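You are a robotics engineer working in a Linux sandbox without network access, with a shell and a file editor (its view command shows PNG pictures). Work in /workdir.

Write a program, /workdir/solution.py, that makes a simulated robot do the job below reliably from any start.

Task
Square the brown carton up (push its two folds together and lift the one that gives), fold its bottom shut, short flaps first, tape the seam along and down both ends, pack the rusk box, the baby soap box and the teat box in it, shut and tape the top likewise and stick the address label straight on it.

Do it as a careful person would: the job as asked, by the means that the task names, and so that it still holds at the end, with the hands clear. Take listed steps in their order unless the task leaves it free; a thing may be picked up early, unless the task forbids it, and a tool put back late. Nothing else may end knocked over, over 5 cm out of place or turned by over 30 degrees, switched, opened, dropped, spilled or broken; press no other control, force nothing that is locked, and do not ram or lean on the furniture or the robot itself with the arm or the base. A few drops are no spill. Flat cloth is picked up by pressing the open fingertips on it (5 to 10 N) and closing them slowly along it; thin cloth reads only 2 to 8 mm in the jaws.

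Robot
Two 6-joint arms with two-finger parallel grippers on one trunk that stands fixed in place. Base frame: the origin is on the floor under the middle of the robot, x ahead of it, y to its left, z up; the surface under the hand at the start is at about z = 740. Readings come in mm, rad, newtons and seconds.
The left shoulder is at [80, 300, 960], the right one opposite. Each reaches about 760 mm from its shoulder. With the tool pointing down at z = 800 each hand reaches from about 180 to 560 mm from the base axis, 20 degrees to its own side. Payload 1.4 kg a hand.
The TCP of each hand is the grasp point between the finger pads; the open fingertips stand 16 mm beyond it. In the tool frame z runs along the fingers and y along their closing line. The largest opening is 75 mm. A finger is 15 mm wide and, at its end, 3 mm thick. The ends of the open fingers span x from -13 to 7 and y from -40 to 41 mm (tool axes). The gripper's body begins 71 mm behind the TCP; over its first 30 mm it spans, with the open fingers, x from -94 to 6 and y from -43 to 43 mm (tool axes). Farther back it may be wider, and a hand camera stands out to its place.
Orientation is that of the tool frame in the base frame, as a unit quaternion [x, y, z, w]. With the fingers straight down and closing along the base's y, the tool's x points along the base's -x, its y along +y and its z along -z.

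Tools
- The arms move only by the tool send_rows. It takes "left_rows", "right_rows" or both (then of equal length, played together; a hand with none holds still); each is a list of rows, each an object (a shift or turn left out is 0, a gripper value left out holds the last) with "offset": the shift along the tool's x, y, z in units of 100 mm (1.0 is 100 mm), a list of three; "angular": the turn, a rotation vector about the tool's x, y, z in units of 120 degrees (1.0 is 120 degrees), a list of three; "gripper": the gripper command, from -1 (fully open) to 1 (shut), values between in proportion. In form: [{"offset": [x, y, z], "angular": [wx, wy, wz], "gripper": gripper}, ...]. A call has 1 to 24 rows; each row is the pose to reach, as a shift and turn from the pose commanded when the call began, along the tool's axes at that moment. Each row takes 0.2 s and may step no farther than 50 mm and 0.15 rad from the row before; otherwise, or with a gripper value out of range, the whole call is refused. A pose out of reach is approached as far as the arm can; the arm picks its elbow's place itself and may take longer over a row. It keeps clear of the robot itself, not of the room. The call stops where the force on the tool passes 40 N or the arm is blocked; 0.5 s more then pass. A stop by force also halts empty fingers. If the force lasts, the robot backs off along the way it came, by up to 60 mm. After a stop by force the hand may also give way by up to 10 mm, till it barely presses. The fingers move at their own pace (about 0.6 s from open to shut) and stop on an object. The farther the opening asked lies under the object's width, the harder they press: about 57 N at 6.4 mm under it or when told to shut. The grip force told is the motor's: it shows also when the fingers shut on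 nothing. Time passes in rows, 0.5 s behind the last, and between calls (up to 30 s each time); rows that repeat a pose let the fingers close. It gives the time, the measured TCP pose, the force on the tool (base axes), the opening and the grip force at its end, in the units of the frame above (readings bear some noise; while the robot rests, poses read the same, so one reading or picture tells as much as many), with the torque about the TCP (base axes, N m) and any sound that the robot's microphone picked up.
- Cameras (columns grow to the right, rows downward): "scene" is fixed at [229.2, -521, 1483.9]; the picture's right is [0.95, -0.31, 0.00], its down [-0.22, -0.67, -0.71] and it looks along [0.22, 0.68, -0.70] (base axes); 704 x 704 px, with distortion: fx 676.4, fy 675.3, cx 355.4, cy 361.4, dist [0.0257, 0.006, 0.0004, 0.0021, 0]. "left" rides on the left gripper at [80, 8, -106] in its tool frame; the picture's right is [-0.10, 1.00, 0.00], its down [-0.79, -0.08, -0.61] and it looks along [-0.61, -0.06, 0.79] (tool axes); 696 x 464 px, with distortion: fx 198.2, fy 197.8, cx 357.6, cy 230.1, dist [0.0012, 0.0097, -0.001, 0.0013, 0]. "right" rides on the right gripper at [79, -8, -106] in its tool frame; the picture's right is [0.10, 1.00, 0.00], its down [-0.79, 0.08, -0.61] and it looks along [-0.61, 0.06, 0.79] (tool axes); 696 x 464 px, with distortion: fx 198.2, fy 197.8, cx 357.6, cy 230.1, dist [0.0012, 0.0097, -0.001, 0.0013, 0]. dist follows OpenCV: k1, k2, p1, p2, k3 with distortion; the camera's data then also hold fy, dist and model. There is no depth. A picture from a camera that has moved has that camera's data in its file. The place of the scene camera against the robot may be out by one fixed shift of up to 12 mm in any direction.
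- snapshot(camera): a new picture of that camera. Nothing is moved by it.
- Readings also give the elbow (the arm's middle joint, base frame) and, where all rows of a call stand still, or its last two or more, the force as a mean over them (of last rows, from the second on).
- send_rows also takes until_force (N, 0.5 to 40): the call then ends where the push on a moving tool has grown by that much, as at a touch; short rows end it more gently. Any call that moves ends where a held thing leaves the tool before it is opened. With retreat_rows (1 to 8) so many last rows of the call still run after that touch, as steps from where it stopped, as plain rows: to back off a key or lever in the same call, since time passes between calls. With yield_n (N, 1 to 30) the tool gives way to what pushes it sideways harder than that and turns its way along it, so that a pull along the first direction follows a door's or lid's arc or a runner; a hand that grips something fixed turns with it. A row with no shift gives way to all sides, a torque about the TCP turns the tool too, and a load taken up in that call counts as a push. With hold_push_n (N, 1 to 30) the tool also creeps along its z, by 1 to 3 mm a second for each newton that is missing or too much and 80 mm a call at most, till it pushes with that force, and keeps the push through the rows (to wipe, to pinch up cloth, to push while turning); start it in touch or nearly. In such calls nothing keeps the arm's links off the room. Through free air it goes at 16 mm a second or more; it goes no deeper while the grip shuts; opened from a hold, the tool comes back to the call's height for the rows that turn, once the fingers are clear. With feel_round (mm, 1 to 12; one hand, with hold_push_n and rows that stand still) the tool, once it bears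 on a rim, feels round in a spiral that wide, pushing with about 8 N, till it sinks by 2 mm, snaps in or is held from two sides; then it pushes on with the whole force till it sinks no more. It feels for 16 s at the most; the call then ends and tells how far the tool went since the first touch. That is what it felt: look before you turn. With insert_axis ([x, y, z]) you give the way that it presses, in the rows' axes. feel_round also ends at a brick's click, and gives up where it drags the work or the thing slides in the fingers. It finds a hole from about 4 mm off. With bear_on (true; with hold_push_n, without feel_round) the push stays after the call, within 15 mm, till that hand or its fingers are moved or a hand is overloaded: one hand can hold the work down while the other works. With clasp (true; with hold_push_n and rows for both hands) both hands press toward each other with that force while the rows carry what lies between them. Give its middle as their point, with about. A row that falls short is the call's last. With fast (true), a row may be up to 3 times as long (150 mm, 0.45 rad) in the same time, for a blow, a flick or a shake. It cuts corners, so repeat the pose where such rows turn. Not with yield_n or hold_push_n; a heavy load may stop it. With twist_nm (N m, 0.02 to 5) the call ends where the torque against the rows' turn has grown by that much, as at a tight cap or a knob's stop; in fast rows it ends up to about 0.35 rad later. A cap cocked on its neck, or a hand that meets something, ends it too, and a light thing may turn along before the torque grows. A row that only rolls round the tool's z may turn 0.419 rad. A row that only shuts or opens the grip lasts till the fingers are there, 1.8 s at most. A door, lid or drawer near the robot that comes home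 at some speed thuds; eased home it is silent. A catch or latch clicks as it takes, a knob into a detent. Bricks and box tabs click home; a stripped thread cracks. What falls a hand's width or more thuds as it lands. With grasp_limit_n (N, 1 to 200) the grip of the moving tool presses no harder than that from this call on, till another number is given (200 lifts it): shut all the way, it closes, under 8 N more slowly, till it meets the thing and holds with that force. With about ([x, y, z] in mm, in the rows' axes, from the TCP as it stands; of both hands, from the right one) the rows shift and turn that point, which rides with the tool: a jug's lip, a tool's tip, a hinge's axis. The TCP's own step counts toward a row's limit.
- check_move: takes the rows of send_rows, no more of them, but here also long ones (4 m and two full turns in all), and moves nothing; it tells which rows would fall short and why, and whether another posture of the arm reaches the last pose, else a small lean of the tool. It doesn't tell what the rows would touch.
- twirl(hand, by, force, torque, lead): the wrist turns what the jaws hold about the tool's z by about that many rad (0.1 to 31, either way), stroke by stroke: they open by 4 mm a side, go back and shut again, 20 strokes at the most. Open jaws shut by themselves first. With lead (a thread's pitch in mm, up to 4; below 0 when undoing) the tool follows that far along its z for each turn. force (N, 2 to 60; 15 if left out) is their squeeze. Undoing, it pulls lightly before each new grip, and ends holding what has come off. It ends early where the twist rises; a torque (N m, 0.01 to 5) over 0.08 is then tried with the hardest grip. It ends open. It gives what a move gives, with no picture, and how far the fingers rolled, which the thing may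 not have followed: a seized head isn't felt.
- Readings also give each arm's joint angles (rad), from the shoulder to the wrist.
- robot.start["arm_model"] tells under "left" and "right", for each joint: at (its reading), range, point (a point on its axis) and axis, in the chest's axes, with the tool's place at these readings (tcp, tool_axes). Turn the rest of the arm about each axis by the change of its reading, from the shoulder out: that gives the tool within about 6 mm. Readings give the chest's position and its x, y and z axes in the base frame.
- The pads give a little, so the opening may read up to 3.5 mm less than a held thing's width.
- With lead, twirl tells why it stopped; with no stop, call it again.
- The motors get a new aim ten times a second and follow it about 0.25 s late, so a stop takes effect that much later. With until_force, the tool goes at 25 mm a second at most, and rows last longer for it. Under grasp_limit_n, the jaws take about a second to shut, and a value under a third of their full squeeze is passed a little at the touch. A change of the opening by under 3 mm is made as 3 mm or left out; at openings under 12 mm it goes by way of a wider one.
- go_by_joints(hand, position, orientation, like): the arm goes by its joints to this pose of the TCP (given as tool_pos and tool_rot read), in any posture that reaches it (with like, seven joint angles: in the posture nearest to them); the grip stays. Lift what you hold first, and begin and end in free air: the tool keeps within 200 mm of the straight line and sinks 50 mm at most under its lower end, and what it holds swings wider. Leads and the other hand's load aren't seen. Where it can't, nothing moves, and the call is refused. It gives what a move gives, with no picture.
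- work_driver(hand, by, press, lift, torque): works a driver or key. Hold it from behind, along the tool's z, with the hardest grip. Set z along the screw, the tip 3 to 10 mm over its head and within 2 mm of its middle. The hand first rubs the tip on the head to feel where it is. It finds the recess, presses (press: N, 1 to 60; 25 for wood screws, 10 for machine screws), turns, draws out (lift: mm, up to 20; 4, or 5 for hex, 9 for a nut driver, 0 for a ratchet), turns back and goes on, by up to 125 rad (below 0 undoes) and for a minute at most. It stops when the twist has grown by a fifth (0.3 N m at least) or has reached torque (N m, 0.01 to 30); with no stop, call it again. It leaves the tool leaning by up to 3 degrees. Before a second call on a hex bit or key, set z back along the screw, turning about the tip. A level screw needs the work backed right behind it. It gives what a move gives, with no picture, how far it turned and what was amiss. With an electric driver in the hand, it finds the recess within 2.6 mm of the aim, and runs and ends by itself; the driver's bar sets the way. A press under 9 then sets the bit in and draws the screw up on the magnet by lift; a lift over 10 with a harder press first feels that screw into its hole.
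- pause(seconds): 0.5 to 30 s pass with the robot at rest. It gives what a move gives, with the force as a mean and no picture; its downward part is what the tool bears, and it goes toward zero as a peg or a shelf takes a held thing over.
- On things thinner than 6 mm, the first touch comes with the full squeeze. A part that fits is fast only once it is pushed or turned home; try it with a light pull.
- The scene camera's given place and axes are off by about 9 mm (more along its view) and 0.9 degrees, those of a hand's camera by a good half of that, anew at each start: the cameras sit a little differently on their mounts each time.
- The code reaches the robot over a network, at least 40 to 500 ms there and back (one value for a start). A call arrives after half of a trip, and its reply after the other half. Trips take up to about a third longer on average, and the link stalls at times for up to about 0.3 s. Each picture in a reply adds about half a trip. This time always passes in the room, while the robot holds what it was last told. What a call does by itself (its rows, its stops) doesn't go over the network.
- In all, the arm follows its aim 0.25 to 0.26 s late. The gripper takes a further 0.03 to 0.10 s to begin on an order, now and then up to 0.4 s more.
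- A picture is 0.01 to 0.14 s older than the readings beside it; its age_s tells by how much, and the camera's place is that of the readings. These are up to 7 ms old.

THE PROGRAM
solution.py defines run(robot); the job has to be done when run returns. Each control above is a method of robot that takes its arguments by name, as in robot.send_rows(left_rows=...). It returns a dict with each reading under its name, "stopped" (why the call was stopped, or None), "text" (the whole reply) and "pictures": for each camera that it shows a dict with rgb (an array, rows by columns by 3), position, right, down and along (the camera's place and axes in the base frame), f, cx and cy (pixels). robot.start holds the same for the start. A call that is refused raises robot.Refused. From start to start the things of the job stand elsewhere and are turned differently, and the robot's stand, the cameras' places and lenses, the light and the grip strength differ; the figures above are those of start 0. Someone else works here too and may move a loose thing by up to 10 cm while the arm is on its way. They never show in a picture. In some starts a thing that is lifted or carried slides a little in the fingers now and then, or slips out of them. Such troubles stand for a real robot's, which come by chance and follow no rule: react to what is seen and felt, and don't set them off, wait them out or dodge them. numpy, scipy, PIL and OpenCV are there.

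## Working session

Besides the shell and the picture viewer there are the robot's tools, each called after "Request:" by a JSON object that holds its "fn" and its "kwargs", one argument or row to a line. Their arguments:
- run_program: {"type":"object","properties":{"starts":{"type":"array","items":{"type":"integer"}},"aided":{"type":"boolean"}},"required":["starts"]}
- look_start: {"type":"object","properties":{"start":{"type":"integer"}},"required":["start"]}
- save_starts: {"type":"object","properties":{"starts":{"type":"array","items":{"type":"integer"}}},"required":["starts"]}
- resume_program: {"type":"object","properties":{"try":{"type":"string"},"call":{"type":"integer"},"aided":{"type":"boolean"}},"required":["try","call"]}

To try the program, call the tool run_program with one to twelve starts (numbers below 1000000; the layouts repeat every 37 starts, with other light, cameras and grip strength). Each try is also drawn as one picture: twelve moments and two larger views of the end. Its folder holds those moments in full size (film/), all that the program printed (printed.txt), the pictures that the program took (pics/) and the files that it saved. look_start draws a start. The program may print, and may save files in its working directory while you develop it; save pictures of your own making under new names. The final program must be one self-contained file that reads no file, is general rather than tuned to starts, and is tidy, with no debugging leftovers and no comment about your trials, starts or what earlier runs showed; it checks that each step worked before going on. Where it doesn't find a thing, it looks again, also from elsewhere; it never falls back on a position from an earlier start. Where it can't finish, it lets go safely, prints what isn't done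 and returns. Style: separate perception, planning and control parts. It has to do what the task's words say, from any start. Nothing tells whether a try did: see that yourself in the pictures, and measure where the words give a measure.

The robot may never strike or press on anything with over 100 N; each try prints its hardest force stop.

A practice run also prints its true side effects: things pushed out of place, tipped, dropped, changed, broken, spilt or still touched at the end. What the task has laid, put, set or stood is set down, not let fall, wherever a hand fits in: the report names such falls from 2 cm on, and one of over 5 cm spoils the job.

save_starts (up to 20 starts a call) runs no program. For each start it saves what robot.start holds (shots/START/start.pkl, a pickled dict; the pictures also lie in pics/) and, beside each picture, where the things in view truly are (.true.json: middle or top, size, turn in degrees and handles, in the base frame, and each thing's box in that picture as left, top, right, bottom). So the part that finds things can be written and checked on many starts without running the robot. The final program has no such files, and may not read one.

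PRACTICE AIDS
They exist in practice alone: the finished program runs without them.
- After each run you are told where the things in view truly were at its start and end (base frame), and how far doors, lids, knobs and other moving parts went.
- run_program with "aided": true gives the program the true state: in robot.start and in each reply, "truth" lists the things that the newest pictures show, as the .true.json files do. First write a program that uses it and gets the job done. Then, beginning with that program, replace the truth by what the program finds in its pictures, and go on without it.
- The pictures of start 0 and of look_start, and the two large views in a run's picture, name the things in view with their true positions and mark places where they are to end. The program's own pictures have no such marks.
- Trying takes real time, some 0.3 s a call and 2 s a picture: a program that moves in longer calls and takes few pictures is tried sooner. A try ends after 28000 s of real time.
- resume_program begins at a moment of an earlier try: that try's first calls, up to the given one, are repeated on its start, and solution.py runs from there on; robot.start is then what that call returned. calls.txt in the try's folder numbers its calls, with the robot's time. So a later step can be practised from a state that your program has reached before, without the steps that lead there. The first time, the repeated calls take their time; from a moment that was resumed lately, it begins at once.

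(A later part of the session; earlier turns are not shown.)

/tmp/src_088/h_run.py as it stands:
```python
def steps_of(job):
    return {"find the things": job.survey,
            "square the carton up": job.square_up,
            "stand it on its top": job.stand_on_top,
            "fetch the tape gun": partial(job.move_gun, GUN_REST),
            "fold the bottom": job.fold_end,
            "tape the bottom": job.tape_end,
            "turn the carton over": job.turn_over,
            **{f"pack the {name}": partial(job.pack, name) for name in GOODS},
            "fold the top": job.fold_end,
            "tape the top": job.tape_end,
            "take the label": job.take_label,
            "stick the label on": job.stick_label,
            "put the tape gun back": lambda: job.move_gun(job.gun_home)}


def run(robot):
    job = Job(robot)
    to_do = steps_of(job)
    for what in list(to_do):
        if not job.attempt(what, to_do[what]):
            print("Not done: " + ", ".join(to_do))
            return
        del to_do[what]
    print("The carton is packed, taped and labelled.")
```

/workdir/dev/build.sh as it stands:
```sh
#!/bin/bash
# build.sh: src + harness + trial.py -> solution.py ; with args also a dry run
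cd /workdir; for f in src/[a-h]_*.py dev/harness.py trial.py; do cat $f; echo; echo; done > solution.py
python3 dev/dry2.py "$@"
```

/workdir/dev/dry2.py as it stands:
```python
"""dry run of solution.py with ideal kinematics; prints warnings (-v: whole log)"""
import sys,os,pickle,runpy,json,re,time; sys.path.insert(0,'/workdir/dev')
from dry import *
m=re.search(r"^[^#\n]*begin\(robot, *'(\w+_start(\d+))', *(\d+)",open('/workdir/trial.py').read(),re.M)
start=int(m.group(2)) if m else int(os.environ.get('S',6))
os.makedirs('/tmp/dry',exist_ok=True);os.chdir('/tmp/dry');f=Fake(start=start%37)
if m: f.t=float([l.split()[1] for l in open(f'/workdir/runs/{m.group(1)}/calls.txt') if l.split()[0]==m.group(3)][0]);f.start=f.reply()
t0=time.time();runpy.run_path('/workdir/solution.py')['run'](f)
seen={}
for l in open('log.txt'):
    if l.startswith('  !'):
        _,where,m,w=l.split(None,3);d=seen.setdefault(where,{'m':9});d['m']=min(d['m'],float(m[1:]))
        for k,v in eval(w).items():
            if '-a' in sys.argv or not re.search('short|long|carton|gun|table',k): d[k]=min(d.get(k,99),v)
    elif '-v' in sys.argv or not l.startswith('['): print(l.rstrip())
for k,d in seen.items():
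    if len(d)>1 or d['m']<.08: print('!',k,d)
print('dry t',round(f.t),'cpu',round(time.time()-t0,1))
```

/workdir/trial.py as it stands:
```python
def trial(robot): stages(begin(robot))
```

```bash
cd /workdir && cat src/g_job.py src/h_run.py
```

```text
# ---------------------------------------------------- the steps of the job

class Job:
    def __init__(self, robot):
        self.room = Room()
        self.arms = Arms(robot, self.room)
        self.eyes = Eyes(self.arms)

    def approach(self, hand, name, standoff, jaws, spread=LOOSE):
        """Takes a hand near a thing and looks again from there, since the thing may have been moved meanwhile."""
        for _ in range(3):
            before = self.eyes.pose_of(name)
            self.arms.travel(hand, standoff(), jaws)
            if near(before, self.eyes.find(name, hand, spread, here=True), 15, 0.15):
                self.arms.travel(hand, standoff(), jaws)
                return
        raise Trouble(f"the {name} does not stay in its place")

    def reach_for(self, hand, name, grip, back, jaws, spread=LOOSE):
        """Brings a hand along its fingers to the pose grip() at a thing; where the thing is gone by then, it begins anew."""
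        last = np.eye(4)
        for _ in range(3):
            self.approach(hand, name, lambda: eased(hand, backed(grip(), back)), jaws, spread)
            standoff, T = self.arms.aim[hand], grip()
            self.arms.line(hand, T, step=12)
            if near(last, T, 8, 0.08) or self.eyes.is_in_place(name, hand, spread):
                return T
            self.arms.line(hand, standoff, step=12)
            last = T
        raise Trouble(f"the {name} does not stay in its place")

    def shut_on(self, hand, what, width, tolerance, force=200):
        self.arms.grip(hand, 0, grasp_limit_n=force)
        if not DRY and abs(self.arms.opening[hand] - width) > tolerance:
            raise Trouble(f"the jaws did not get the {what}")

    def take_gun(self, grip):
        """Grips the tape gun; close to the robot's stand the hand leans away from it, and the gun rights itself in the jaws."""
        def leaning_grip():
            poses = [self.eyes.pose_of("gun") @ pose(grip[:3, 3], rot(X, roll) @ grip[:3, :3]) for roll in range(0, 22, 3)]
            return max(poses, key=lambda T: min(self.layout.room_by_stand(T), 17))

        T = self.reach_for(RIGHT, "gun", leaning_grip, 82, GUN_JAWS)
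        self.shut_on(RIGHT, "tape gun", 22, 4 + 26 * abs(T[2, 1]))
        log('gun roll', round(T[2, 1], 2), self.arms.opening[RIGHT])
        self.arms.take_up(RIGHT, "gun", grip)

    def let_go(self, hand, place):
        held = self.arms.held.pop(hand)
        self.room.place(held.name, place)
        self.arms.grip(hand, max(self.arms.opening[hand] + 8, GUN_JAWS))

    def set_down(self, hand, place):
        arms, name, T = self.arms, self.arms.held[hand].name, eased(hand, place @ self.arms.held[hand].grip)
        arms.travel(hand, eased(hand, raised(T, 55)), step=25, turn=0.12)
        arms.lower(hand, T)
        self.let_go(hand, place)
        arms.line(hand, eased(hand, backed(arms.aim[hand], 80)), step=15)
        if not near(self.eyes.find(name, hand, here=True), place, 25, 0.25):
            raise Trouble(f"the {name} does not lie where it was put")

    def back_off(self):
        """Puts back what the hands carry, or notes where it fell, and takes them clear of the work."""
        arms = self.arms
        for hand in HANDS[::-1]:
            if hand in arms.held and arms.opening[hand] < arms.held[hand].width - 6:
                lost = arms.held.pop(hand)
                self.room.lay_out(lost.name, shadow(arms.read[hand] @ inv(lost.grip)))
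            with suppress(Trouble):
                arms.withdraw(hand)
            with suppress(Trouble):
                if hand in arms.held and arms.held[hand].name != "label":
                    self.set_down(hand, arms.held[hand].origin)
                arms.park(hand)

    def attempt(self, what, step):
        """Does a step, beginning it anew after a trouble; tells whether it was done."""
        for _ in range(4):
            try:
                step()
                return True
            except Trouble as trouble:
                print(f"Trying to {what}: {trouble}")
                trouble_note(self, trouble)
                self.back_off()
        return False

    def raise_fold(self, F, angles, effort=1.0):
        """Leads the right fold along its arc; tells how far the fingertips lag behind, in the axes of F."""
        arms, way = self.arms, [fold_lift(F, deg) for deg in angles]
        arms.line(RIGHT, [arms.leaning(RIGHT, T, [(effort * fold_load(F, deg), tip_of(T))]) for deg, T in zip(angles, way)], step=7)
        fold_note(self, F, angles[-1])
        return (tip_of(way[-1]) - tip_of(arms.read[RIGHT])) @ F[:3, :3] * (not DRY)

    def open_folds(self, F):
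        """Pushes the folds together and lifts the right one till the layers part; tells where the carton proved to be."""
        arms = self.arms
        F = raised(F, arms.feel_down(RIGHT, fold_lift(F, 0, 14, -1)) * (not DRY) + 1)
        log('table', F[2, 3])
        for height, effort in ((-2, 1.2), (-4, 1.2), (0, 1.2), (-6, 1.3), (-2, 1.4), (2, 1.3)):
            G = raised(F, height)
            arms.settle(RIGHT, fold_lift(G, 2, 10))
            lag = self.raise_fold(G, (2,), effort)
            if lag[1] > -26:
                G = G @ pose(-Y * (lag[1] + 7))
                if self.raise_fold(G, (2, 10, 20), effort)[1] > -22 and -15 < self.raise_fold(G, (28, 36), effort)[1] < 3:
                    return G
                arms.line(RIGHT, [fold_lift(G, deg) for deg in (20, 10, 4)], step=8)
            arms.line(RIGHT, fold_lift(G, 2, 14), step=8)
        raise Trouble("the carton does not open")

    def bar_left_fold(self, F):
        """Sets the left fingertips against the fold, first nudging the flat carton away from the feeder; tells its place."""
        arms = self.arms
        arms.travel(LEFT, eased(LEFT, fold_stop(F, 10, 50, 0)), jaws=0)
        F = raised(F, arms.feel_down(LEFT, fold_stop(F, 10, 0, 0)) * (not DRY))
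        log('table', F[2, 3])
        arms.line(LEFT, [fold_stop(F, 10, 2, 0), fold_stop(F, -max(self.feeder_overlap(), 8), 2, 0)], step=6)
        F = F @ pose(Y * (F[:3, 1] @ (tip_of(arms.read[LEFT]) - tip_of(fold_stop(F, 0, 0, 0)))))
        fold_note(self, F, 0)
        stop = fold_stop(F, 3, 0)
        arms.line(LEFT, [fold_stop(F, 5, 8, 0), fold_stop(F, 4, 10), raised(stop, -2)], step=6)
        arms.line(LEFT, arms.leaning(LEFT, stop, [(F[:3, :3] @ (0, -8, -11), tip_of(stop))]), step=6)
        return raised(F, TABLE - F[2, 3])

    def feeder_overlap(self):
        """How far the flat carton has to go from the feeder for the left hand to lean between them."""
        aside = app(inv(footing(self.room.carton)), self.room.things["feeder"][0][:3, 3])[1]
        return np.clip(92 + HALF_LENGTH + FEEDER[1] / 2 - aside, 0, 27)


    def slide_flat_carton(self):
        """Both hands press on the flat carton and slide it toward the place for opening it."""
        arms, F = self.arms, footing(self.room.carton)
        way = [between(F, self.layout.flat, f) for f in np.linspace(0, 1, 6)]
        touches = {hand: best_touch(hand, flat_touches(hand), way, self.room.blocks(but=(*CARTON_PARTS, "table")), 20)
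                   for hand in HANDS}
        for hand in HANDS:
            arms.travel(hand, raised(F @ touches[hand], 35), jaws=0)
        aims = {}
        for hand, T in touches.items():
            drag = 4 * unit(tip_of(way[-1] @ T) - tip_of(F @ T))
            aims[hand] = [arms.leaning(hand, G @ T, [(drag * (G is not way[0]) - 9 * Z, tip_of(G @ T))]) for G in way]
        arms.lines(aims, step=8, turn=0.06)
        note(self, "slid", "slid")
        arms.lines({hand: [arms.read[hand], eased(hand, raised(arms.read[hand], 50))] for hand in HANDS}, step=10)

    def make_room(self):
        """Moves aside the boxes that lie where the carton is to go, and brings the carton to where it can be opened."""
        for name in filter(self.layout.is_in_the_way, GOODS):
            self.arms.park(RIGHT)
            self.pick(name)
            self.set_down(LEFT, self.layout.aside(self.arms.held[LEFT]))
        if self.layout.can_open(footing(self.room.carton)):
            return
        for _ in range(5):
            self.arms.park(RIGHT)
            self.eyes.find("carton", LEFT)
            log('open', ints(list(self.layout.opening_margins(footing(self.room.carton)))))
            if self.layout.can_open(footing(self.room.carton)) and min(self.layout.opening_margins(footing(self.room.carton))) > 0:
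                return
            self.slide_flat_carton()
            self.room.lay_out("carton", self.layout.flat)
        raise Trouble("the flat carton does not slide into its place")

    def square_up(self):
        """Opens the flat carton and bends it on beyond square, since it springs back."""
        arms, carton = self.arms, self.room.carton
        arms.travel(LEFT, eased(LEFT, fold_stop(footing(carton), 10, 50, 0)), jaws=0)
        self.approach(RIGHT, "carton", lambda: fold_lift(footing(carton), 0, 14 + self.feeder_overlap(), 80), 0)
        F = self.open_folds(self.bar_left_fold(footing(carton)))
        self.raise_fold(F, (45, 55, 70))
        if self.raise_fold(F, (78, 86))[2] > 9:
            raise Trouble("the fold slipped from the fingers")
        arms.line(LEFT, [fold_stop(F, 3, 8), fold_stop(F, 30, 70), eased(LEFT, fold_stop(F, 170, 170))], step=20)
        self.raise_fold(F, (93, 100))
        self.raise_fold(F, (112, 124, 138))
        self.raise_fold(F, (124, 112, 100, 90), 0.3)
        arms.line(RIGHT, fold_lift(F, 90, 25, 50), step=12)
        carton.pose, carton.skew = lying_pose(F, 82), 8.0
        fold_note(self, F, 90)
        arms.park(RIGHT)
        self.eyes.find("carton", LEFT, LYING)
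        if abs(carton.skew) > 22:
            raise Trouble("the carton does not stay square")

    def stand_on_top(self):
        """Lifts the lying carton by a bottom flap and stands it on its open top."""
        arms, carton = self.arms, self.room.carton
        self.reach_for(LEFT, "carton", lambda: roof_hook(carton.squared_about("far long"), 0), 45, 50, LYING)
        start, end = carton.squared_about("far long"), self.layout.standing
        arms.line(LEFT, [roof_hook(start, deg) for deg in (TIPPED / 2, TIPPED)], jaws=16, step=10)
        self.shut_on(LEFT, "flap", CARD, 2.3)
        way = [aloft(between(tipped(start, TIPPED), end, f), 15) for f in np.linspace(0, 1, 7)] + [end]
        arms.line(LEFT, [roof_pinch(C) for C in way], step=12, turn=0.08)
        carton.pose = end @ inv(start) @ carton.pose
        note(self, "down")
        arms.grip(LEFT, 40)
        arms.line(LEFT, backed(roof_pinch(end), 45), step=12)
        note(self, "stood")

    def carry(self, goal):
        """Takes the standing carton by both short flaps, pulls it square and sets it down, keeping hold."""
        arms, carton = self.arms, self.room.carton
        self.reach_for(RIGHT, "carton", lambda: far_short_pinch(carton.squared_about("far short"), 0), 45, 50, OPEN)
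        self.shut_on(RIGHT, "flap", CARD, 2.3)
        if not carton.other_end_open:
            arms.line(RIGHT, [far_short_pinch(between(carton.pose, goal, f), 0) for f in np.linspace(0, 1, 6)], step=12, turn=0.07)
            carton.pose = goal
            note(self, "dragged")
            self.eyes.find("carton", LEFT, OPEN)
        self.pinch(LEFT, near_short_pinch(carton.squared_about("near short"), 0))
        note(self, "pinched")
        way = [raised(between(carton.pose, goal, f), 8) for f in np.linspace(0, 1, 6)] + [goal]
        tilts = np.linspace(0, 10, len(way))
        arms.lines({LEFT: [near_short_pinch(C, -tilt) for C, tilt in zip(way, tilts)],
                    RIGHT: [far_short_pinch(C, tilt) for C, tilt in zip(way, tilts)]}, step=12, turn=0.07)
        carton.pose, carton.skew = goal, 0.0
        note(self, "carried", "carried")

    def pinch(self, hand, T, opening=50):
        """Takes a flap between the jaws."""
        self.arms.travel(hand, eased(hand, backed(T, 45)), jaws=opening)
        self.arms.line(hand, T, step=12)
        self.shut_on(hand, "flap", CARD, 2.3)

    def push_flap(self, hand, side, push, angles, held_at):
        """One hand pushes a flap over while the other steadies the carton by its pinch."""
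        arms, C, holder = self.arms, self.room.carton.pose, OTHER[hand]
        for deg in angles:
            given = (tip_of(arms.read[holder]) - tip_of(held_at)) * (1, 1, 0) * (not DRY)
            T = moved(push(C, deg), given)
            (force, _), = load = flap_load(C, side, deg, T)
            miss = arms.servo(hand, T, load, along={holder: arms.leaning(holder, held_at, [(-force * (1, 1, 0), tip_of(held_at))])})
            note(self, f"{side} {deg} miss {miss:.0f}", deg == angles[-1] and side.replace(" ", "_"))
            if miss > 15 and not DRY:
                raise Trouble(f"the {side} flap does not give")
        self.room.carton.flaps[side] = min(deg, 90)

    def fold_short_flaps(self):
        """Begins with both short flaps in the jaws, and ends with the far one held down."""
        arms, C = self.arms, self.room.carton.pose
        arms.line(LEFT, near_short_fork(C, -5), jaws=FORK, step=5)
        self.push_flap(LEFT, "near short", near_short_fork, (16, 32, 48, 64, 80), far_short_pinch(C, 10))
        arms.bias[LEFT] *= 0
        arms.line(LEFT, moved(near_short_fork(C, 82), -C[:3, 0] * FORK / 3), step=5)
        arms.line(LEFT, near_short_push(C, 84), jaws=0, turn=0.12)
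        note(self, "shut")
        self.push_flap(LEFT, "near short", near_short_push, (100, 130, 163), far_short_pinch(C, 10))
        arms.line(LEFT, [near_short_push(C, deg) for deg in (140, 115, 90, 60)], step=12, turn=0.1)
        self.pinch(LEFT, long_pinch(C, "far long", 0))
        note(self, "pinched")
        arms.line(RIGHT, far_short_fork(C, 8), jaws=FORK, step=5)
        self.push_flap(RIGHT, "far short", far_short_fork, (20, 36, 54, 72, 90), long_pinch(C, "far long", 0))

    def roll_long_flap(self, side, angles):
        """Turns the pinched flap about its hinge."""
        self.arms.line(LEFT, [long_pinch(self.room.carton.pose, side, deg) for deg in angles], turn=0.08)
        self.room.carton.flaps[side] = angles[-1]
        note(self, f"{side} {angles[-1]}")

    def leave_long_flap(self, side):
        carton = self.room.carton
        self.arms.grip(LEFT, 14)
        self.arms.line(LEFT, backed(long_pinch(carton.pose, side, carton.flaps[side]), 37), step=12)
        note(self, "left it", side.replace(" ", "_"))

    def press(self, hand, T, force, **pace):
        self.arms.line(hand, self.arms.leaning(hand, T, [(-Z * force, tip_of(T))]), **{"step": 8, **pace})

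    def fold_long_flaps(self):
        """Begins with the far long flap in the left jaws, and leaves both long flaps ajar over the short ones."""
        arms, carton = self.arms, self.room.carton
        C = carton.pose
        arms.bias[LEFT] *= 0
        self.roll_long_flap("far long", (15, 30, 45, 58))
        T = far_short_fork(C, 90)
        arms.line(RIGHT, [raised(T, 12), moved(T, Z * 45 - C[:3, 1] * 15), moved(T, Z * 70 - C[:3, 1] * 20)], step=12)
        self.roll_long_flap("far long", (HANDED_OVER,))
        arms.travel(RIGHT, far_long_press(C, HANDED_OVER, 30), jaws=0)
        self.press(RIGHT, far_long_press(C, HANDED_OVER), 6)
        note(self, "pressed")
        self.leave_long_flap("far long")
        self.press(RIGHT, far_long_press(C, 90), 10)
        carton.flaps["far long"] = 90
        self.pinch(LEFT, long_pinch(C, "near long", 0))
        note(self, "pinched")
        self.roll_long_flap("near long", (15, 30))
        self.roll_long_flap("near long", (45, 60, 80))
        self.roll_long_flap("near long", (60, SPRUNG))
        self.leave_long_flap("near long")
        arms.line(RIGHT, [far_long_press(C, deg) for deg in (75, 60, 45)] + [far_long_press(C, 45, 45)], step=10)
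        carton.flaps["far long"] = 45

    def hold_seam(self):
        """Presses both long flaps shut with the left fingertips."""
        arms, carton = self.arms, self.room.carton
        arms.park(RIGHT)
        if not carton.taped:
            carton.flaps.update({side: min(carton.flaps[side], 50) for side in ("near long", "far long")})
        self.approach(LEFT, "carton", lambda: raised(seam_hold(carton.pose, SPRUNG)[0], 40), 75, AJAR)
        for deg in (SPRUNG, 50, 62, 75, 90):
            T, opening = seam_hold(carton.pose, deg)
            self.press(LEFT, T, 13 * sind(deg) * (deg > SPRUNG), jaws=opening)
            note(self, f"landing {deg}")
        carton.flaps.update({"near long": 90, "far long": 90})
        note(self, "held", "held")

    def gun_aim(self, roller, nose, force=np.zeros(3)):
        """The right hand's aim for a roller that exerts this force; both in the carton's frame."""
        C = self.room.carton.pose
        G = gun_at(C, roller + self.gun_offset, nose)
        loads = [(Z * GUN_WEIGHT, app(G, GUN_CENTRE)), (C[:3, :3] @ force, app(G, ROLLER))]
        return self.arms.leaning(RIGHT, G @ GUN_WORK_GRIP, loads)

    def roller_place(self):
        return app(inv(self.room.carton.pose) @ self.arms.read[RIGHT] @ inv(GUN_WORK_GRIP), ROLLER)

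    def roll_tape(self, stops):
        """Rolls from stop to stop; each reading corrects the surface's place and the pull that the tape needs."""
        for start, stop in zip(stops, stops[1:]):
            aims = []
            for s in np.linspace(start, stop, 2 + int(abs(stop - start) / 12))[1:]:
                roller, normal, ahead = seam_path(s)
                aims.append(self.gun_aim(roller, seam_nose(s), self.pull * ahead - seam_pressure(s) * normal))
            self.arms.line(RIGHT, aims, step=7, turn=0.1)
            error = (self.roller_place() - roller - self.gun_offset) * (not DRY)
            self.pull = np.clip(self.pull - 0.12 * error @ ahead, -2, 3)
            if max(abs(normal)) > 0.99:
                self.gun_offset = np.clip(self.gun_offset + 0.7 * (error @ normal) * normal, -18, 18)
            gun_note(self, f"s{stop} e{error @ ahead:.0f},{error @ normal:.0f} p{self.pull:.1f}")
            if error @ ahead < -28:
                raise Trouble("the roller is stuck")

    def roll_over_edge(self, s):
        """Goes straight on from s till the roller sinks over the edge, which tells where the next face is."""
        roller, normal, ahead = seam_path(s)
        level = self.roller_place() @ normal
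        for run in range(10, 54, 7):
            self.arms.line(RIGHT, self.gun_aim(roller + run * ahead, seam_nose(s + run), self.pull * ahead - 4.5 * normal), step=7, turn=0.1)
            sunk = np.clip(level - self.roller_place() @ normal, 0, ROLLER_RADIUS)
            gun_note(self, f"edge {s + run} sunk {sunk:.0f}")
            if sunk > 6 and not DRY or DRY and run > 20:
                beyond = abs(ahead) @ (END, 0, TOP) + np.sqrt(sunk * (2 * ROLLER_RADIUS - sunk))
                self.gun_offset += ((self.roller_place() - self.gun_offset) @ ahead - beyond) * ahead * (not DRY)
                return
        raise Trouble("the tape gun does not get over the carton's edge")

    def bring_gun(self):
        """Takes the tape gun to where the tape begins, and makes sure that it has not slid in the jaws on the way."""
        self.gun_offset, self.pull = np.zeros(3), 0.0
        self.take_gun(GUN_WORK_GRIP)
        before = self.eyes.gun_hub()
        self.arms.lift(RIGHT, 120)
        self.arms.travel(RIGHT, moved(self.gun_aim(*TAPE_STANDOFF), self.room.carton.pose[:3, :3] @ (12, 0, 30)))
        self.arms.line(RIGHT, self.gun_aim(*TAPE_STANDOFF), step=7)
        after = self.eyes.gun_hub()
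        log('hub', (before & after).sum() / (before | after).sum())
        if not DRY and (before & after).sum() < 0.88 * (before | after).sum():
            raise Trouble("the tape gun has slid in the jaws")

    def tape_seam(self):
        arms, C = self.arms, self.room.carton.pose
        arms.line(RIGHT, self.gun_aim(seam_path(TAPE_START)[0] + 10 * X, 20), step=7)
        self.roll_tape((TAPE_START, TAPE_START, -157, -142))
        self.roll_over_edge(-142)
        self.gun_offset += 5 * Z
        self.roll_tape((-122, -118, -105, -80, -40))
        self.room.carton.taped = True
        arms.line(LEFT, raised(seam_hold(C)[0], 50), step=10)
        arms.travel(LEFT, side_hold(C, 30), jaws=0)
        self.press(LEFT, side_hold(C), 12)
        note(self, "side")
        self.roll_tape((-40, 20, 70, 96))
        self.roll_over_edge(96)
        self.roll_tape((132, 140, 152, 166, TAPE_END))
        arms.heard.clear()
        arms.line(RIGHT, [self.gun_aim(*roller) for roller in TAPE_CUT], step=12)
        if not DRY and not any("snap" in sound for sound in arms.heard):
            raise Trouble("the tape did not part")
        arms.line(LEFT, side_hold(C, 40), step=10)

    def tumble(self, way, axle):
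        """Clasps the carton between the fingertips, at both ends of an axle across it, and takes it along way(its pose)."""
        arms, carton, slack = self.arms, self.room.carton, 0.0
        normals = {hand: SIDE[hand] * Y for hand in HANDS}

        def aim(hand, C, out, push=0):
            T = C @ moved(touches[hand], normals[hand] * out)
            return arms.leaning(hand, T, [(-push * C[:3, :3] @ normals[hand], tip_of(T))])

        for _ in range(3):
            before = carton.pose
            touches = {hand: best_touch(hand, wall_touches(before, axle, n), [before @ pose(20 * n), *way(before)],
                                        self.room.blocks(but=CARTON_PARTS)) for hand, n in normals.items()}
            for hand in HANDS[::-1]:
                self.approach(hand, "carton", lambda: aim(hand, carton.pose, 20), 0, SHUT)
            if near(before, carton.pose, 12, 0.1):
                break
        arms.lines({hand: aim(hand, carton.pose, 2) for hand in HANDS}, step=8)
        for C in [carton.pose] * 2 + way(carton.pose):
            arms.lines({hand: aim(hand, C, slack, 9) for hand in HANDS}, step=10, turn=0.1)
            beyond = np.mean([normals[hand] @ (tip_of(inv(C) @ arms.read[hand]) - tip_of(touches[hand])) for hand in HANDS])
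            slack += 0.7 * (beyond - slack) * (not DRY)
            carton.pose = C
            note(self, f"clasp {beyond:.0f}"); tumble_note(self, C)
            if slack < -14:
                raise Trouble("the carton is not between the hands")
        arms.lines({hand: aim(hand, C, slack + 2) for hand in HANDS}, step=4)
        arms.lines({hand: aim(hand, C, 22) for hand in HANDS}, step=10)

    def turn_over(self):
        """Two quarter turns, by way of the far short wall onto the taped bottom."""
        carton = self.room.carton
        if carton.other_end_open:
            carton.pose = settled(carton.pose)
            if carton.pose[2, 2] > 0.5:
                self.tumble(partial(way_onto_wall, self.layout.packing), -10 * Z)
                carton.pose = settled(carton.pose)
                self.eyes.find("carton", RIGHT, SHUT)
            if carton.pose[2, 2] > -0.5:
                self.tumble(partial(way_upright, self.layout.packing), -28 * Z)
            self.room.carton = Carton(self.layout.packing, False)
        self.arms.park(RIGHT)
        self.eyes.find("carton", LEFT, OPEN)

    def pick(self, name):
        """Lifts a box, with the fingers as upright as the arm's reach allows; tells whether they are upright."""
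        def worth(angles):
            T = self.eyes.pose_of(name) @ box_grip(size, *angles)
            room = margin(LEFT, [T, eased(LEFT, backed(T, 80))], self.room.blocks(but=(name, "table")), opening=75)
            return min(room, 8) + min(room, 25) / 8 - abs(angles[1]) / 8 - abs(angles[2]) / 3

        size = GOODS[name]
        turn, pitch, roll = max(product((0, 180), range(-24, 25, 6), range(-24, 25, 4)), key=worth)
        grip = box_grip(size, turn, pitch, roll)
        log('pick', name, turn, pitch, roll, round(worth((turn, pitch, roll))))
        self.reach_for(LEFT, name, lambda: self.eyes.pose_of(name) @ grip, 82, 75)
        self.shut_on(LEFT, name, size[1] - 1, 4 + size[2] * abs(sind(roll)), force=10)
        self.arms.take_up(LEFT, name, grip)
        self.arms.lift(LEFT, 80)
        return abs(pitch) <= 6 and abs(roll) <= 4

    def stow(self, name):
        """Sets the held box down in the carton."""
        arms, carton, way = self.arms, self.room.carton, stowing_way(name)
        self.reach_for(LEFT, "carton", lambda: eased(LEFT, carton.pose @ way[0]), 42, None, OPEN)
        way = [arms.aim[LEFT]] + [eased(LEFT, carton.pose @ T) for T in way[1:]]
        arms.line(LEFT, way[1:-1], step=15)
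        arms.lower(LEFT, way[-1])
        note(self, "down", name.split()[0], "left")
        self.let_go(LEFT, carton.pose @ berth(name))
        arms.line(LEFT, way[::-1] + [eased(LEFT, raised(way[0], 42))], step=15)

    def pack(self, name):
        if not self.pick(name):
            self.set_down(LEFT, self.layout.aside(self.arms.held[LEFT], for_upright_hand=True))
            self.pick(name)
        self.stow(name)
        if (abs(inv(self.room.carton.pose) @ self.eyes.find(name, LEFT, here=True))[:2, 3] > (HALF_LENGTH, HALF_WIDTH)).any():
            raise Trouble(f"the {name} is not in the carton")

    def fold_end(self):
        carton = self.room.carton
        for name in () if carton.other_end_open else GOODS:
            self.room.take_out(name)
        self.arms.park(LEFT)
        self.eyes.find("carton", RIGHT, OPEN)
        self.carry(self.layout.bottom if carton.other_end_open else self.layout.top)
        self.fold_short_flaps()
        mark(self, "short")
        self.fold_long_flaps()

    def is_taped(self):
        self.eyes.find("carton", LEFT, SHUT)
        for hand, line, normal in TAPE_LINES:
            self.arms.park(OTHER[hand])
            if not self.eyes.sees_tape(hand, line, normal):
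                return False
        return True

    def tape_end(self):
        if self.room.carton.taped and self.is_taped():
            return
        self.hold_seam()
        self.bring_gun()
        self.tape_seam()
        self.set_down(RIGHT, self.layout.gun_rest)
        if not self.is_taped():
            raise Trouble("the tape does not cover the seam and both ends")

    def take_label(self):
        arms = self.arms
        arms.park(RIGHT)
        self.reach_for(LEFT, "label", lambda: self.eyes.pose_of("label") @ LABEL_GRIP, 50, 36)
        L = self.eyes.pose_of("label")
        self.shut_on(LEFT, "label", 0, 2)
        note(self, "pinched label")
        arms.line(LEFT, [L @ pose(shift) @ LABEL_GRIP for shift in ((-30, 0, 5), (-60, 0, 40), (-70, 0, 130))], step=10)
        if not DRY and self.eyes.is_in_place("label", LEFT):
            raise Trouble("the label did not come off its feeder")
        arms.take_up(LEFT, "label", LABEL_GRIP)
        note(self, "peeled", "peeled", "left")

    def stick_label(self):
        """Lays the label down from its free end; the right fingertips pin it there, then dab it on all over."""
        arms, carton = self.arms, self.room.carton
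        for _ in range(2):
            self.approach(RIGHT, "carton", lambda: label_dab(carton.pose @ LABEL_SPOT @ pose(-50 * Y), 100, 60), 0, SHUT)
            S = carton.pose @ LABEL_SPOT
            arms.travel(LEFT, label_hold(S, 100))
        del arms.held[LEFT]
        note(self, "above", "above", "right")
        arms.line(LEFT, [label_hold(S, height) for height in (66, 50, 30, 14, 9)], step=6)
        note(self, "laid", "laid", "right")
        arms.line(RIGHT, label_dab(S, 45, 15))
        self.press(RIGHT, label_dab(S, 45), 6)
        arms.grip(LEFT, 14)
        arms.line(LEFT, [S @ pose(shift) @ LABEL_GRIP for shift in ((-19, 0, 9), (-60, 0, 14), (-80, 0, 60))], step=6)
        arms.park(LEFT)
        for x in (25, 0, -25, -45):
            arms.line(RIGHT, [raised(arms.read[RIGHT], 14), label_dab(S, x, 14)], jaws=50)
            self.press(RIGHT, label_dab(S, x), 7)
        arms.line(RIGHT, label_dab(S, 0, 70))
        self.room.place("stuck label", S)
        self.eyes.find("stuck label", RIGHT)

    def move_gun(self, goal):
        self.take_gun(GUN_CARRY_GRIP)
        self.arms.lift(RIGHT, 55)
        self.set_down(RIGHT, goal)
        self.arms.park(RIGHT)

    def survey(self):
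        self.eyes.survey()
        self.layout = Layout(self.room)
def steps_of(job):
    return {"find the things": job.survey,
            "make room": job.make_room,
            "square the carton up": job.square_up,
            "stand it on its top": job.stand_on_top,
            "fetch the tape gun": lambda: job.move_gun(job.layout.gun_rest),
            "fold the bottom": job.fold_end,
            "tape the bottom": job.tape_end,
            "turn the carton over": job.turn_over,
            **{f"pack the {name}": partial(job.pack, name) for name in GOODS},
            "fold the top": job.fold_end,
            "tape the top": job.tape_end,
            "take the label": job.take_label,
            "stick the label on": job.stick_label,
            "put the tape gun back": lambda: job.move_gun(job.layout.gun_home)}


def run(robot):
    job = Job(robot)
    to_do = steps_of(job)
    for what in list(to_do):
        if not job.attempt(what, to_do[what]):
            print("Not done: " + ", ".join(to_do))
            return
        del to_do[what]
    print("The carton is packed, taped and labelled.")
```

```bash
cd /workdir && cat dev/harness.py; S=0 dev/build.sh | tail -5
```

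```text
# ---- development harness (not part of the final program)
import os, sys, pickle, builtins, traceback
DRY = os.getcwd().startswith('/tmp/dry')
np.set_printoptions(precision=1, suppress=True, linewidth=200)
LOG = open('log.txt', 'w'); CALLS = open('who.txt', 'w')
def log(*a): builtins.print(*a, file=LOG, flush=True)
def ints(v): return str(np.round(v).astype(int).tolist()).replace(' ', '')
class Spy:
    def __init__(s, robot, n): s.r = robot; s.n = n; s.start = s.last = robot.start; s.Refused = robot.Refused; s.truth = {}; s.keep(robot.start)
    def keep(s, r):
        s.last = r; s.t = r.get('t', s.__dict__.get('t', 0))
        s.now = {t['name'].replace('brown carton ', ''): t for t in r.get('truth') or []}
        for k, t in s.now.items(): s.truth[k] = dict(t, t=s.t)
        return r
    def __getattr__(s, name):
        def call(**k):
            job = s.__dict__.get('job')
            if job and not DRY: os.makedirs('st', exist_ok=True); pickle.dump(state_of(job), open(f'st/{s.n}.pkl', 'wb'))
            s.n += 1; r = s.keep(getattr(s.r, name)(**k)); f = sys._getframe(); who = []
            while f:
                if isinstance(f.f_locals.get('self'), Job) or f.f_code.co_name == 'trial': who.append(f'{f.f_code.co_name}:{f.f_lineno}')
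                f = f.f_back
            builtins.print(s.n, f'{s.t:.0f}', name, *who[:2], r.get('stopped') or '', *[l for l in r.get('text', '').split('\n') if l.startswith('heard')], file=CALLS, flush=True)
            return r
        return call
def shot(job, cam, name):
    p = job.arms.picture(cam); a = job.arms
    if not DRY:
        pickle.dump(dict(p, read=dict(a.reading), opening=dict(a.opening), truth=a.robot.now), open(name + '.pkl', 'wb')); cv2.imwrite(name + '.png', p['rgb'][:, :, ::-1])
    return p
def true_carton(T, guess):
    if not ('left wall' in T and 'right wall' in T):
        c = T.get('brown carton')
        if not c: return None
        d = toward(c['yaw']); d = d * np.sign(d @ guess[:3, 0]); n = np.cross(Z, d); m = np.array(c['centre'])
        return pose(m + n * 76.75 * np.sign(n @ (guess[:3, 3] - m)), frame(Z, d))
    a, c = [np.array(T[k]['centre']) for k in ('left wall', 'right wall')]; d = toward(T['brown carton']['yaw']) if 'brown carton' in T else unit((c - a) * [1, 1, 0])
    return pose((a + c) / 2, frame(Z, d * np.sign(d @ guess[:3, 0])))
def note(job, tag='', snap=None, cam='scene'):
    a = job.arms; s = a.robot
    if snap: shot(job, cam, snap)
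    T = s.now; ab = lambda k: ''.join(w[0] for w in k.split()[:2]); out = []
    if DRY: T = {}
    for h in HANDS:
        F = a.push(h); e = tip_of(a.read[h]) - tip_of(a.aim[h])
        if np.linalg.norm(e) > 3: out.append(f'{h[0].upper()}e{ints(e)}F{ints(F)}')
    out += [f'w{a.opening[h]:.1f}' for h in HANDS if 'pinch' in str(tag)]
    out += [f"{ab(k)}={T[k]['now']:.0f}" for k in sorted(T) if ('flap' in k and abs(T[k]['now']) > 3) or k == 'left wall']
    c = T.get('brown carton')
    if c and job.room.carton and c['tilt'] > 60:
        C = job.room.carton.pose; D = true_carton(T, C)
        out.append(f"d{ints(app(inv(C), D[:3, 3]))} {wrap(facing(D) - facing(C)):.1f}deg t{c['tilt']}")
    elif c: out.append(f"{ints(c['centre'])} y{c['yaw']:.0f} t{c['tilt']}")
    log(f'[{s.t:.0f}] {tag}', *out, *a.heard[getattr(a, 'told', 0):]); a.told = len(a.heard)
def gun_note(job, w):
    a = job.arms; C = job.room.carton.pose; G = a.read[RIGHT] @ inv(a.held[RIGHT].grip); t = a.robot.now.get('blue tape gun')
    c = a.robot.now.get('brown carton'); log(f'[{a.robot.t:.0f}] {w} roller{ints(app(inv(C) @ G, ROLLER))} n{np.degrees(np.arctan2(-G[:3, 0] @ C[:3, 0], -G[2, 0])):.0f}', ints(C[:3, :3].T @ (t['centre'] - G[:3, 3])) if t else '', 'd' + ints(app(inv(C), true_carton(a.robot.now, C)[:3, 3])) if c else '', *[l[7:] for l in a.heard[getattr(a, 'told', 0):]]); a.told = len(a.heard)
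TN = {'stuck label': 'address label', 'label': 'address label', 'gun': 'blue tape gun', 'carton': 'brown carton'}
def vision_miss(eyes, name, T):
    if name != 'carton':
        t = T.get(TN.get(name, name)); C = eyes.pose_of(name)
        return t and f"{ints(C[:3, 3] - t['centre'])}{wrap(heading(C[:3, 0]) - t['yaw'] + 90 * ('label' in name), 180):.0f}"
    P = np.array([b[0][:3, 3] for b in eyes.room.carton.panels()]); e = {}
    for k, t in T.items():
        if k == 'brown carton' or 'wall' in k or 'flap' in k:
            Q = P[::3] if 'flap' not in k else np.delete(P, slice(0, 12, 3), 0); d = Q - t['centre']; e[k] = d[np.linalg.norm(d, axis=1).argmin()]
    if e: m = np.median([*e.values()], 0); return f"{ints(m)}~{max(np.linalg.norm(v - m) for v in e.values()):.0f}"
def sight_note(eyes, view, name, fits): eyes.fits.append([100 * f[2] for f in fits])
_sight = Eyes.sight
def noted_sight(eyes, views, name, span=0, turn=0):
    if DRY: return True
    r = eyes.arms.robot; eyes.fits = []
    for view in views: pickle.dump(dict(state_of(r.job), view={k: v for k, v in vars(view).items() if k not in ('rgb', 'tone')}, truth=view.truth, args=(name, span, turn)), open(f'v/{view.n}_{name[:4]}{span or ""}.pkl', 'wb'))
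    ok = _sight(eyes, views, name, span, turn); f = sys._getframe()
    while (not isinstance(f.f_locals.get('self'), Job) or f.f_code.co_name in ('reach_for', 'approach', 'pinch')) and f.f_code.co_name not in ('trial', 'survey'): f = f.f_back
    c = eyes.room.carton
    if span: log(f'@{view.n} {f.f_code.co_name} {view.hand[0]} {name[:4]}', ints(eyes.fits[0] if len(views) == 1 else [max(q) for q in eyes.fits]), vision_miss(eyes, name, r.now if len(views) == 1 else r.truth) if ok else 'NO', ints([c.skew, *c.flaps.values()]) if name == 'carton' and len(views) == 1 else '')
    return ok
def place_note(eyes, name, hand, q, ch):
    r = eyes.arms.robot; f = sys._getframe()
    while not isinstance(f.f_locals.get('self'), Job) or f.f_code.co_name in ('reach_for', 'pinch'): f = f.f_back
    if not DRY: log(f'@{r.n} glance {f.f_code.co_name} {hand[0]} {name[:4]}', ints(eyes.fits[-1]), ints(ch[:2]), vision_miss(eyes, name, r.now))
Eyes.fits = []
_view = Eyes.view
def noted_view(eyes, hand, target):
    v = _view(eyes, hand, target); r = eyes.arms.robot; v.n, v.truth = r.n, r.now
    if not DRY: os.makedirs('v', exist_ok=True); cv2.imwrite(f'v/{r.n}.png', v.rgb[:, :, ::-1])
    return v
Eyes.view = noted_view
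Eyes.sight = noted_sight
def state_of(job):
    d = {k: v for k, v in job.__dict__.items() if k not in ('room', 'arms', 'eyes')}
    if d.get('layout'): d['layout'] = {k: v for k, v in vars(d['layout']).items() if k != 'room'}
    return dict(job=d, things=job.room.things, carton=job.room.carton and job.room.carton.__dict__, aim=job.arms.aim, bias=job.arms.bias, held=job.arms.held, command=job.arms.command, errors={h: c.errors for h, c in job.arms.calibration.items()}, doubt=job.eyes.doubt)
def mark(job, name):
    n = job.arms.robot.n; log(f'== {name}: call {n} t {job.arms.robot.t:.0f}')
    pickle.dump(state_of(job), open(f'state_{n}.pkl', 'wb'))
def restore(job, st):
    job.__dict__.update(st['job']); job.room.things = st['things']; a = job.arms
    if st['job'].get('layout'): job.layout = Layout.__new__(Layout); vars(job.layout).update(st['job']['layout'], room=job.room)
    if st['carton']: job.room.carton = Carton(None, 0); job.room.carton.__dict__.update(st['carton'])
    a.bias, a.held, a.command = st['bias'], st.get('held', {}), dict(st.get('command', st['aim']))
    for h in HANDS: a.recalibrate(h, Calibration(h, st['errors'][h]) if 'errors' in st else a.calibration[h])
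    if 'doubt' in st: job.eyes.doubt = st['doubt']
def begin(robot, run=None, call=0):
    job = Job(Spy(robot, call))
    f = f'/workdir/runs/{run}/state_{call}.pkl'; job.arms.robot.job = job
    if not os.path.exists(f): f = f'/workdir/runs/{run}/st/{call}.pkl'
    if run and os.path.exists(f):
        restore(job, pickle.load(open(f, 'rb')))
    if DRY:
        if run: job.arms.robot.r.T = dict(job.arms.command); job.arms.read = dict(job.arms.aim)
        play = job.arms.play
        def checked(paths, jaws=None, **k):
            a = job.arms; n = max(map(len, paths.values())); w = {}; m = 9; keep = dict(a.read)
            for i in range(n):
                a.read.update({h: p[min(i, len(p) - 1)] for h, p in paths.items()})
                for h in paths:
                    op = dict(a.opening)
                    if (jaws or {}).get(h) is not None and i > 2: a.opening[h] = jaws[h]
                    c = a.clearance(h); a.opening = op; m = min(m, leeway(h, a.read[h]))
                    for nm, v in zip(c.names, c(joints(h, a.read[h]))[0]): w[h[0] + ':' + nm] = min(w.get(h[0] + ':' + nm, 99), v)
            a.read = keep; w = {k: round(float(v)) for k, v in w.items() if v < 8}
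            if w or m < .06:
                f = sys._getframe()
                while not isinstance(f.f_locals.get('self'), Job) and f.f_code.co_name != 'trial': f = f.f_back
                log(f'  ! {f.f_code.co_name}:{f.f_lineno} m{m:.2f} {w}')
            return play(paths, jaws, **k)
        job.arms.play = checked
    return job
def things6(job):
    for k, c, size, yaw in (('rusk box', (286, 178, 760), (125, 55, 40), -86), ('baby soap box', (391, 177, 756), (85, 55, 32), -88), ('teat box', (388, 361, 760), (90, 48, 40), 9), ('feeder', (546, 190, 777), (118, 120, 75), 0), ('label', (520, 190, 815), (114, 76, 1), 0), ('gun', (414, -451, 769), SIZES['gun'], -6)):
        job.room.things[k] = block(pose(c, rot(Z, yaw)), size)
    job.room.things['instructions'] = block(pose((712, -66, 872), rot(Y, 28)), (6, 420, 300))
def run(robot):
    try: trial(robot)
    except Exception as e: log("FAIL", repr(e), *[f"{f.name}:{f.lineno}" for f in traceback.extract_tb(e.__traceback__)[3:]])
def tumble_note(job, C):
    T = job.arms.robot.now
    if not DRY: log('    ', *[k + ints(app(inv(C), T[k]['centre'])) for k in ('left wall', 'right wall', 'back wall', 'brown carton') if k in T])
def things_true(job):
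    T = job.arms.robot.truth; l = T['address label']; T.setdefault('label feeder', dict(l, centre=np.add(l['centre'], 26 * toward(l['yaw'] + 90) - 38 * Z), size=(120, 118, 75)))
    for k, name in (('rusk box',) * 2, ('baby soap box',) * 2, ('teat box',) * 2, ('feeder', 'label feeder'), ('label', 'address label')):
        job.room.things[k] = block(pose(T[name]['centre'], rot(Z, T[name]['yaw'])), T[name]['size'])
    F = job.room.things['feeder'][0] @ pose((0, 0, 0), rot(Z, 90))
    job.room.things['instructions'] = block(F @ pose((166, -256, 95), rot(Y, 28)), (6, 420, 300))
    job.room.things['gun'] = block(F @ pose((-132, -650, -8)), SIZES['gun'])

def fold_note(job, F, tag):
    a = job.arms; T = a.robot.now; c = T.get('brown carton', {}); w = next((abs(T[k]['now'] - o) for k, o in (('left wall', 0), ('right wall', 0), ('back wall', 180)) if k in T), 0)
    log(f'[{a.robot.t:.0f}]', tag, f'L{ints(tip_of(a.read[LEFT]) - tip_of(fold_stop(F, 0, 0)))}F{ints(a.push(LEFT)[1:])}' if tag < 75 else '', f'Re{ints(tip_of(a.read[RIGHT]) - tip_of(fold_lift(F, tag)))}F{ints(a.push(RIGHT)[1:])}', f'w{w:.0f} t{c.get("tilt")}', ints(app(inv(F), c['centre'])) if c else '', c.get('yaw'))
def flat_true(job):
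    T = job.arms.robot.truth; c = T.get('brown carton')
    F = pose((*c['centre'][:2], TABLE), rot(Z, c['yaw'] + 90)) if c else pose((T['right wall']['centre'][0], T['right wall']['centre'][1] + 185, TABLE))
    job.room.carton = Carton(lying_pose(F, 2), True); job.room.carton.skew = 88.0
if DRY:
    def dry_discover(eyes, view, name):
        r = eyes.room; T = eyes.arms.robot.truth; at = lambda t, d=0: pose((*t['centre'][:2], TABLE), rot(Z, t['yaw'] + d)); F = at(T['brown carton'], 90)
        r.lay_out(name, F if name == 'carton' else at(T['address label'], 90) if name == 'label' else at(T[name]) if name in GOODS else F @ pose((63, -443, 0), rot(Z, 12))); return True
    Eyes.discover = dry_discover
    Eyes.is_in_place = lambda *a: True

def stages(job, first='find', last='put'):
    S = steps_of(job); N = list(S); at = lambda w: next(i for i, n in enumerate(N) if re.search(w, n))
    for name in N[at(first):at(last) + 1]:
        if not job.attempt(name, S[name]): return log('FAIL gave up', name)
        mark(job, name)
def trouble_note(job, e):
    log(f'TROUBLE @{job.arms.robot.n}', str(e)[:150], *[f"{f.name}:{f.lineno}" for f in traceback.extract_tb(e.__traceback__)[1:]])
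    if not DRY: shot(job, 'scene', f'trouble{job.arms.robot.n}')
def grip_note(eyes, hand, q, grip):
    a = eyes.arms; h = a.held[hand]; t = next((v for k, v in a.robot.now.items() if k.endswith(h.name)), None); T = a.read[hand]
    e = lambda g: ints(T[:3, :3].T @ (t['centre'] - (T @ inv(g))[:3, 3])) if t and not DRY else ''
    c = change_from(np.eye(4), inv(grip) @ h.grip); eyes.fits.clear()
    log(f'@{a.robot.n} grip {h.name[:4]} q{100 * q:.0f} slide', ints(c[[0, 2, 4]]), 'miss', e(h.grip), '>', e(grip))

def tape_note(eyes, view, orange, covered):
    if not DRY: log(f'@{view.n} tape {view.hand[0]}', ints(100 * (orange[:, :2].min(1) - np.median(orange[:, 2:]))))
def push(self, hand):
    """The force that the fingertips exert, reckoned from how far the joints trail their aims."""
    q = joints(hand, self.read[hand])
    weight = 1 / np.array([1, 1, 1, 0.15, 0.15, 0.15])
    torque = (joints(hand, self.aim[hand]) - q) * JOINT_STIFFNESS
    return np.linalg.lstsq(jacobian(hand, q, tip_of(self.read[hand])) * weight[:, None], torque * weight, rcond=None)[0]


Arms.push = push
def layout_note(T, margins): log('place', margins.__name__[:4], ints(T[:2, 3]), round(facing(T)), ints(list(margins(T))))
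! stow:1984 {'m': 0.33, 'l:rusk box': 2}
! stow:1987 {'m': 0.17, 'l:rusk box': -5, 'l:baby soap box': -5, 'l:teat box': -2}
! take_label:2033 {'m': 0.17, 'l:label': 0}
! stick_label:2045 {'m': 0.37, 'l:other arm': 6}
dry t 926 cpu 30.5
```

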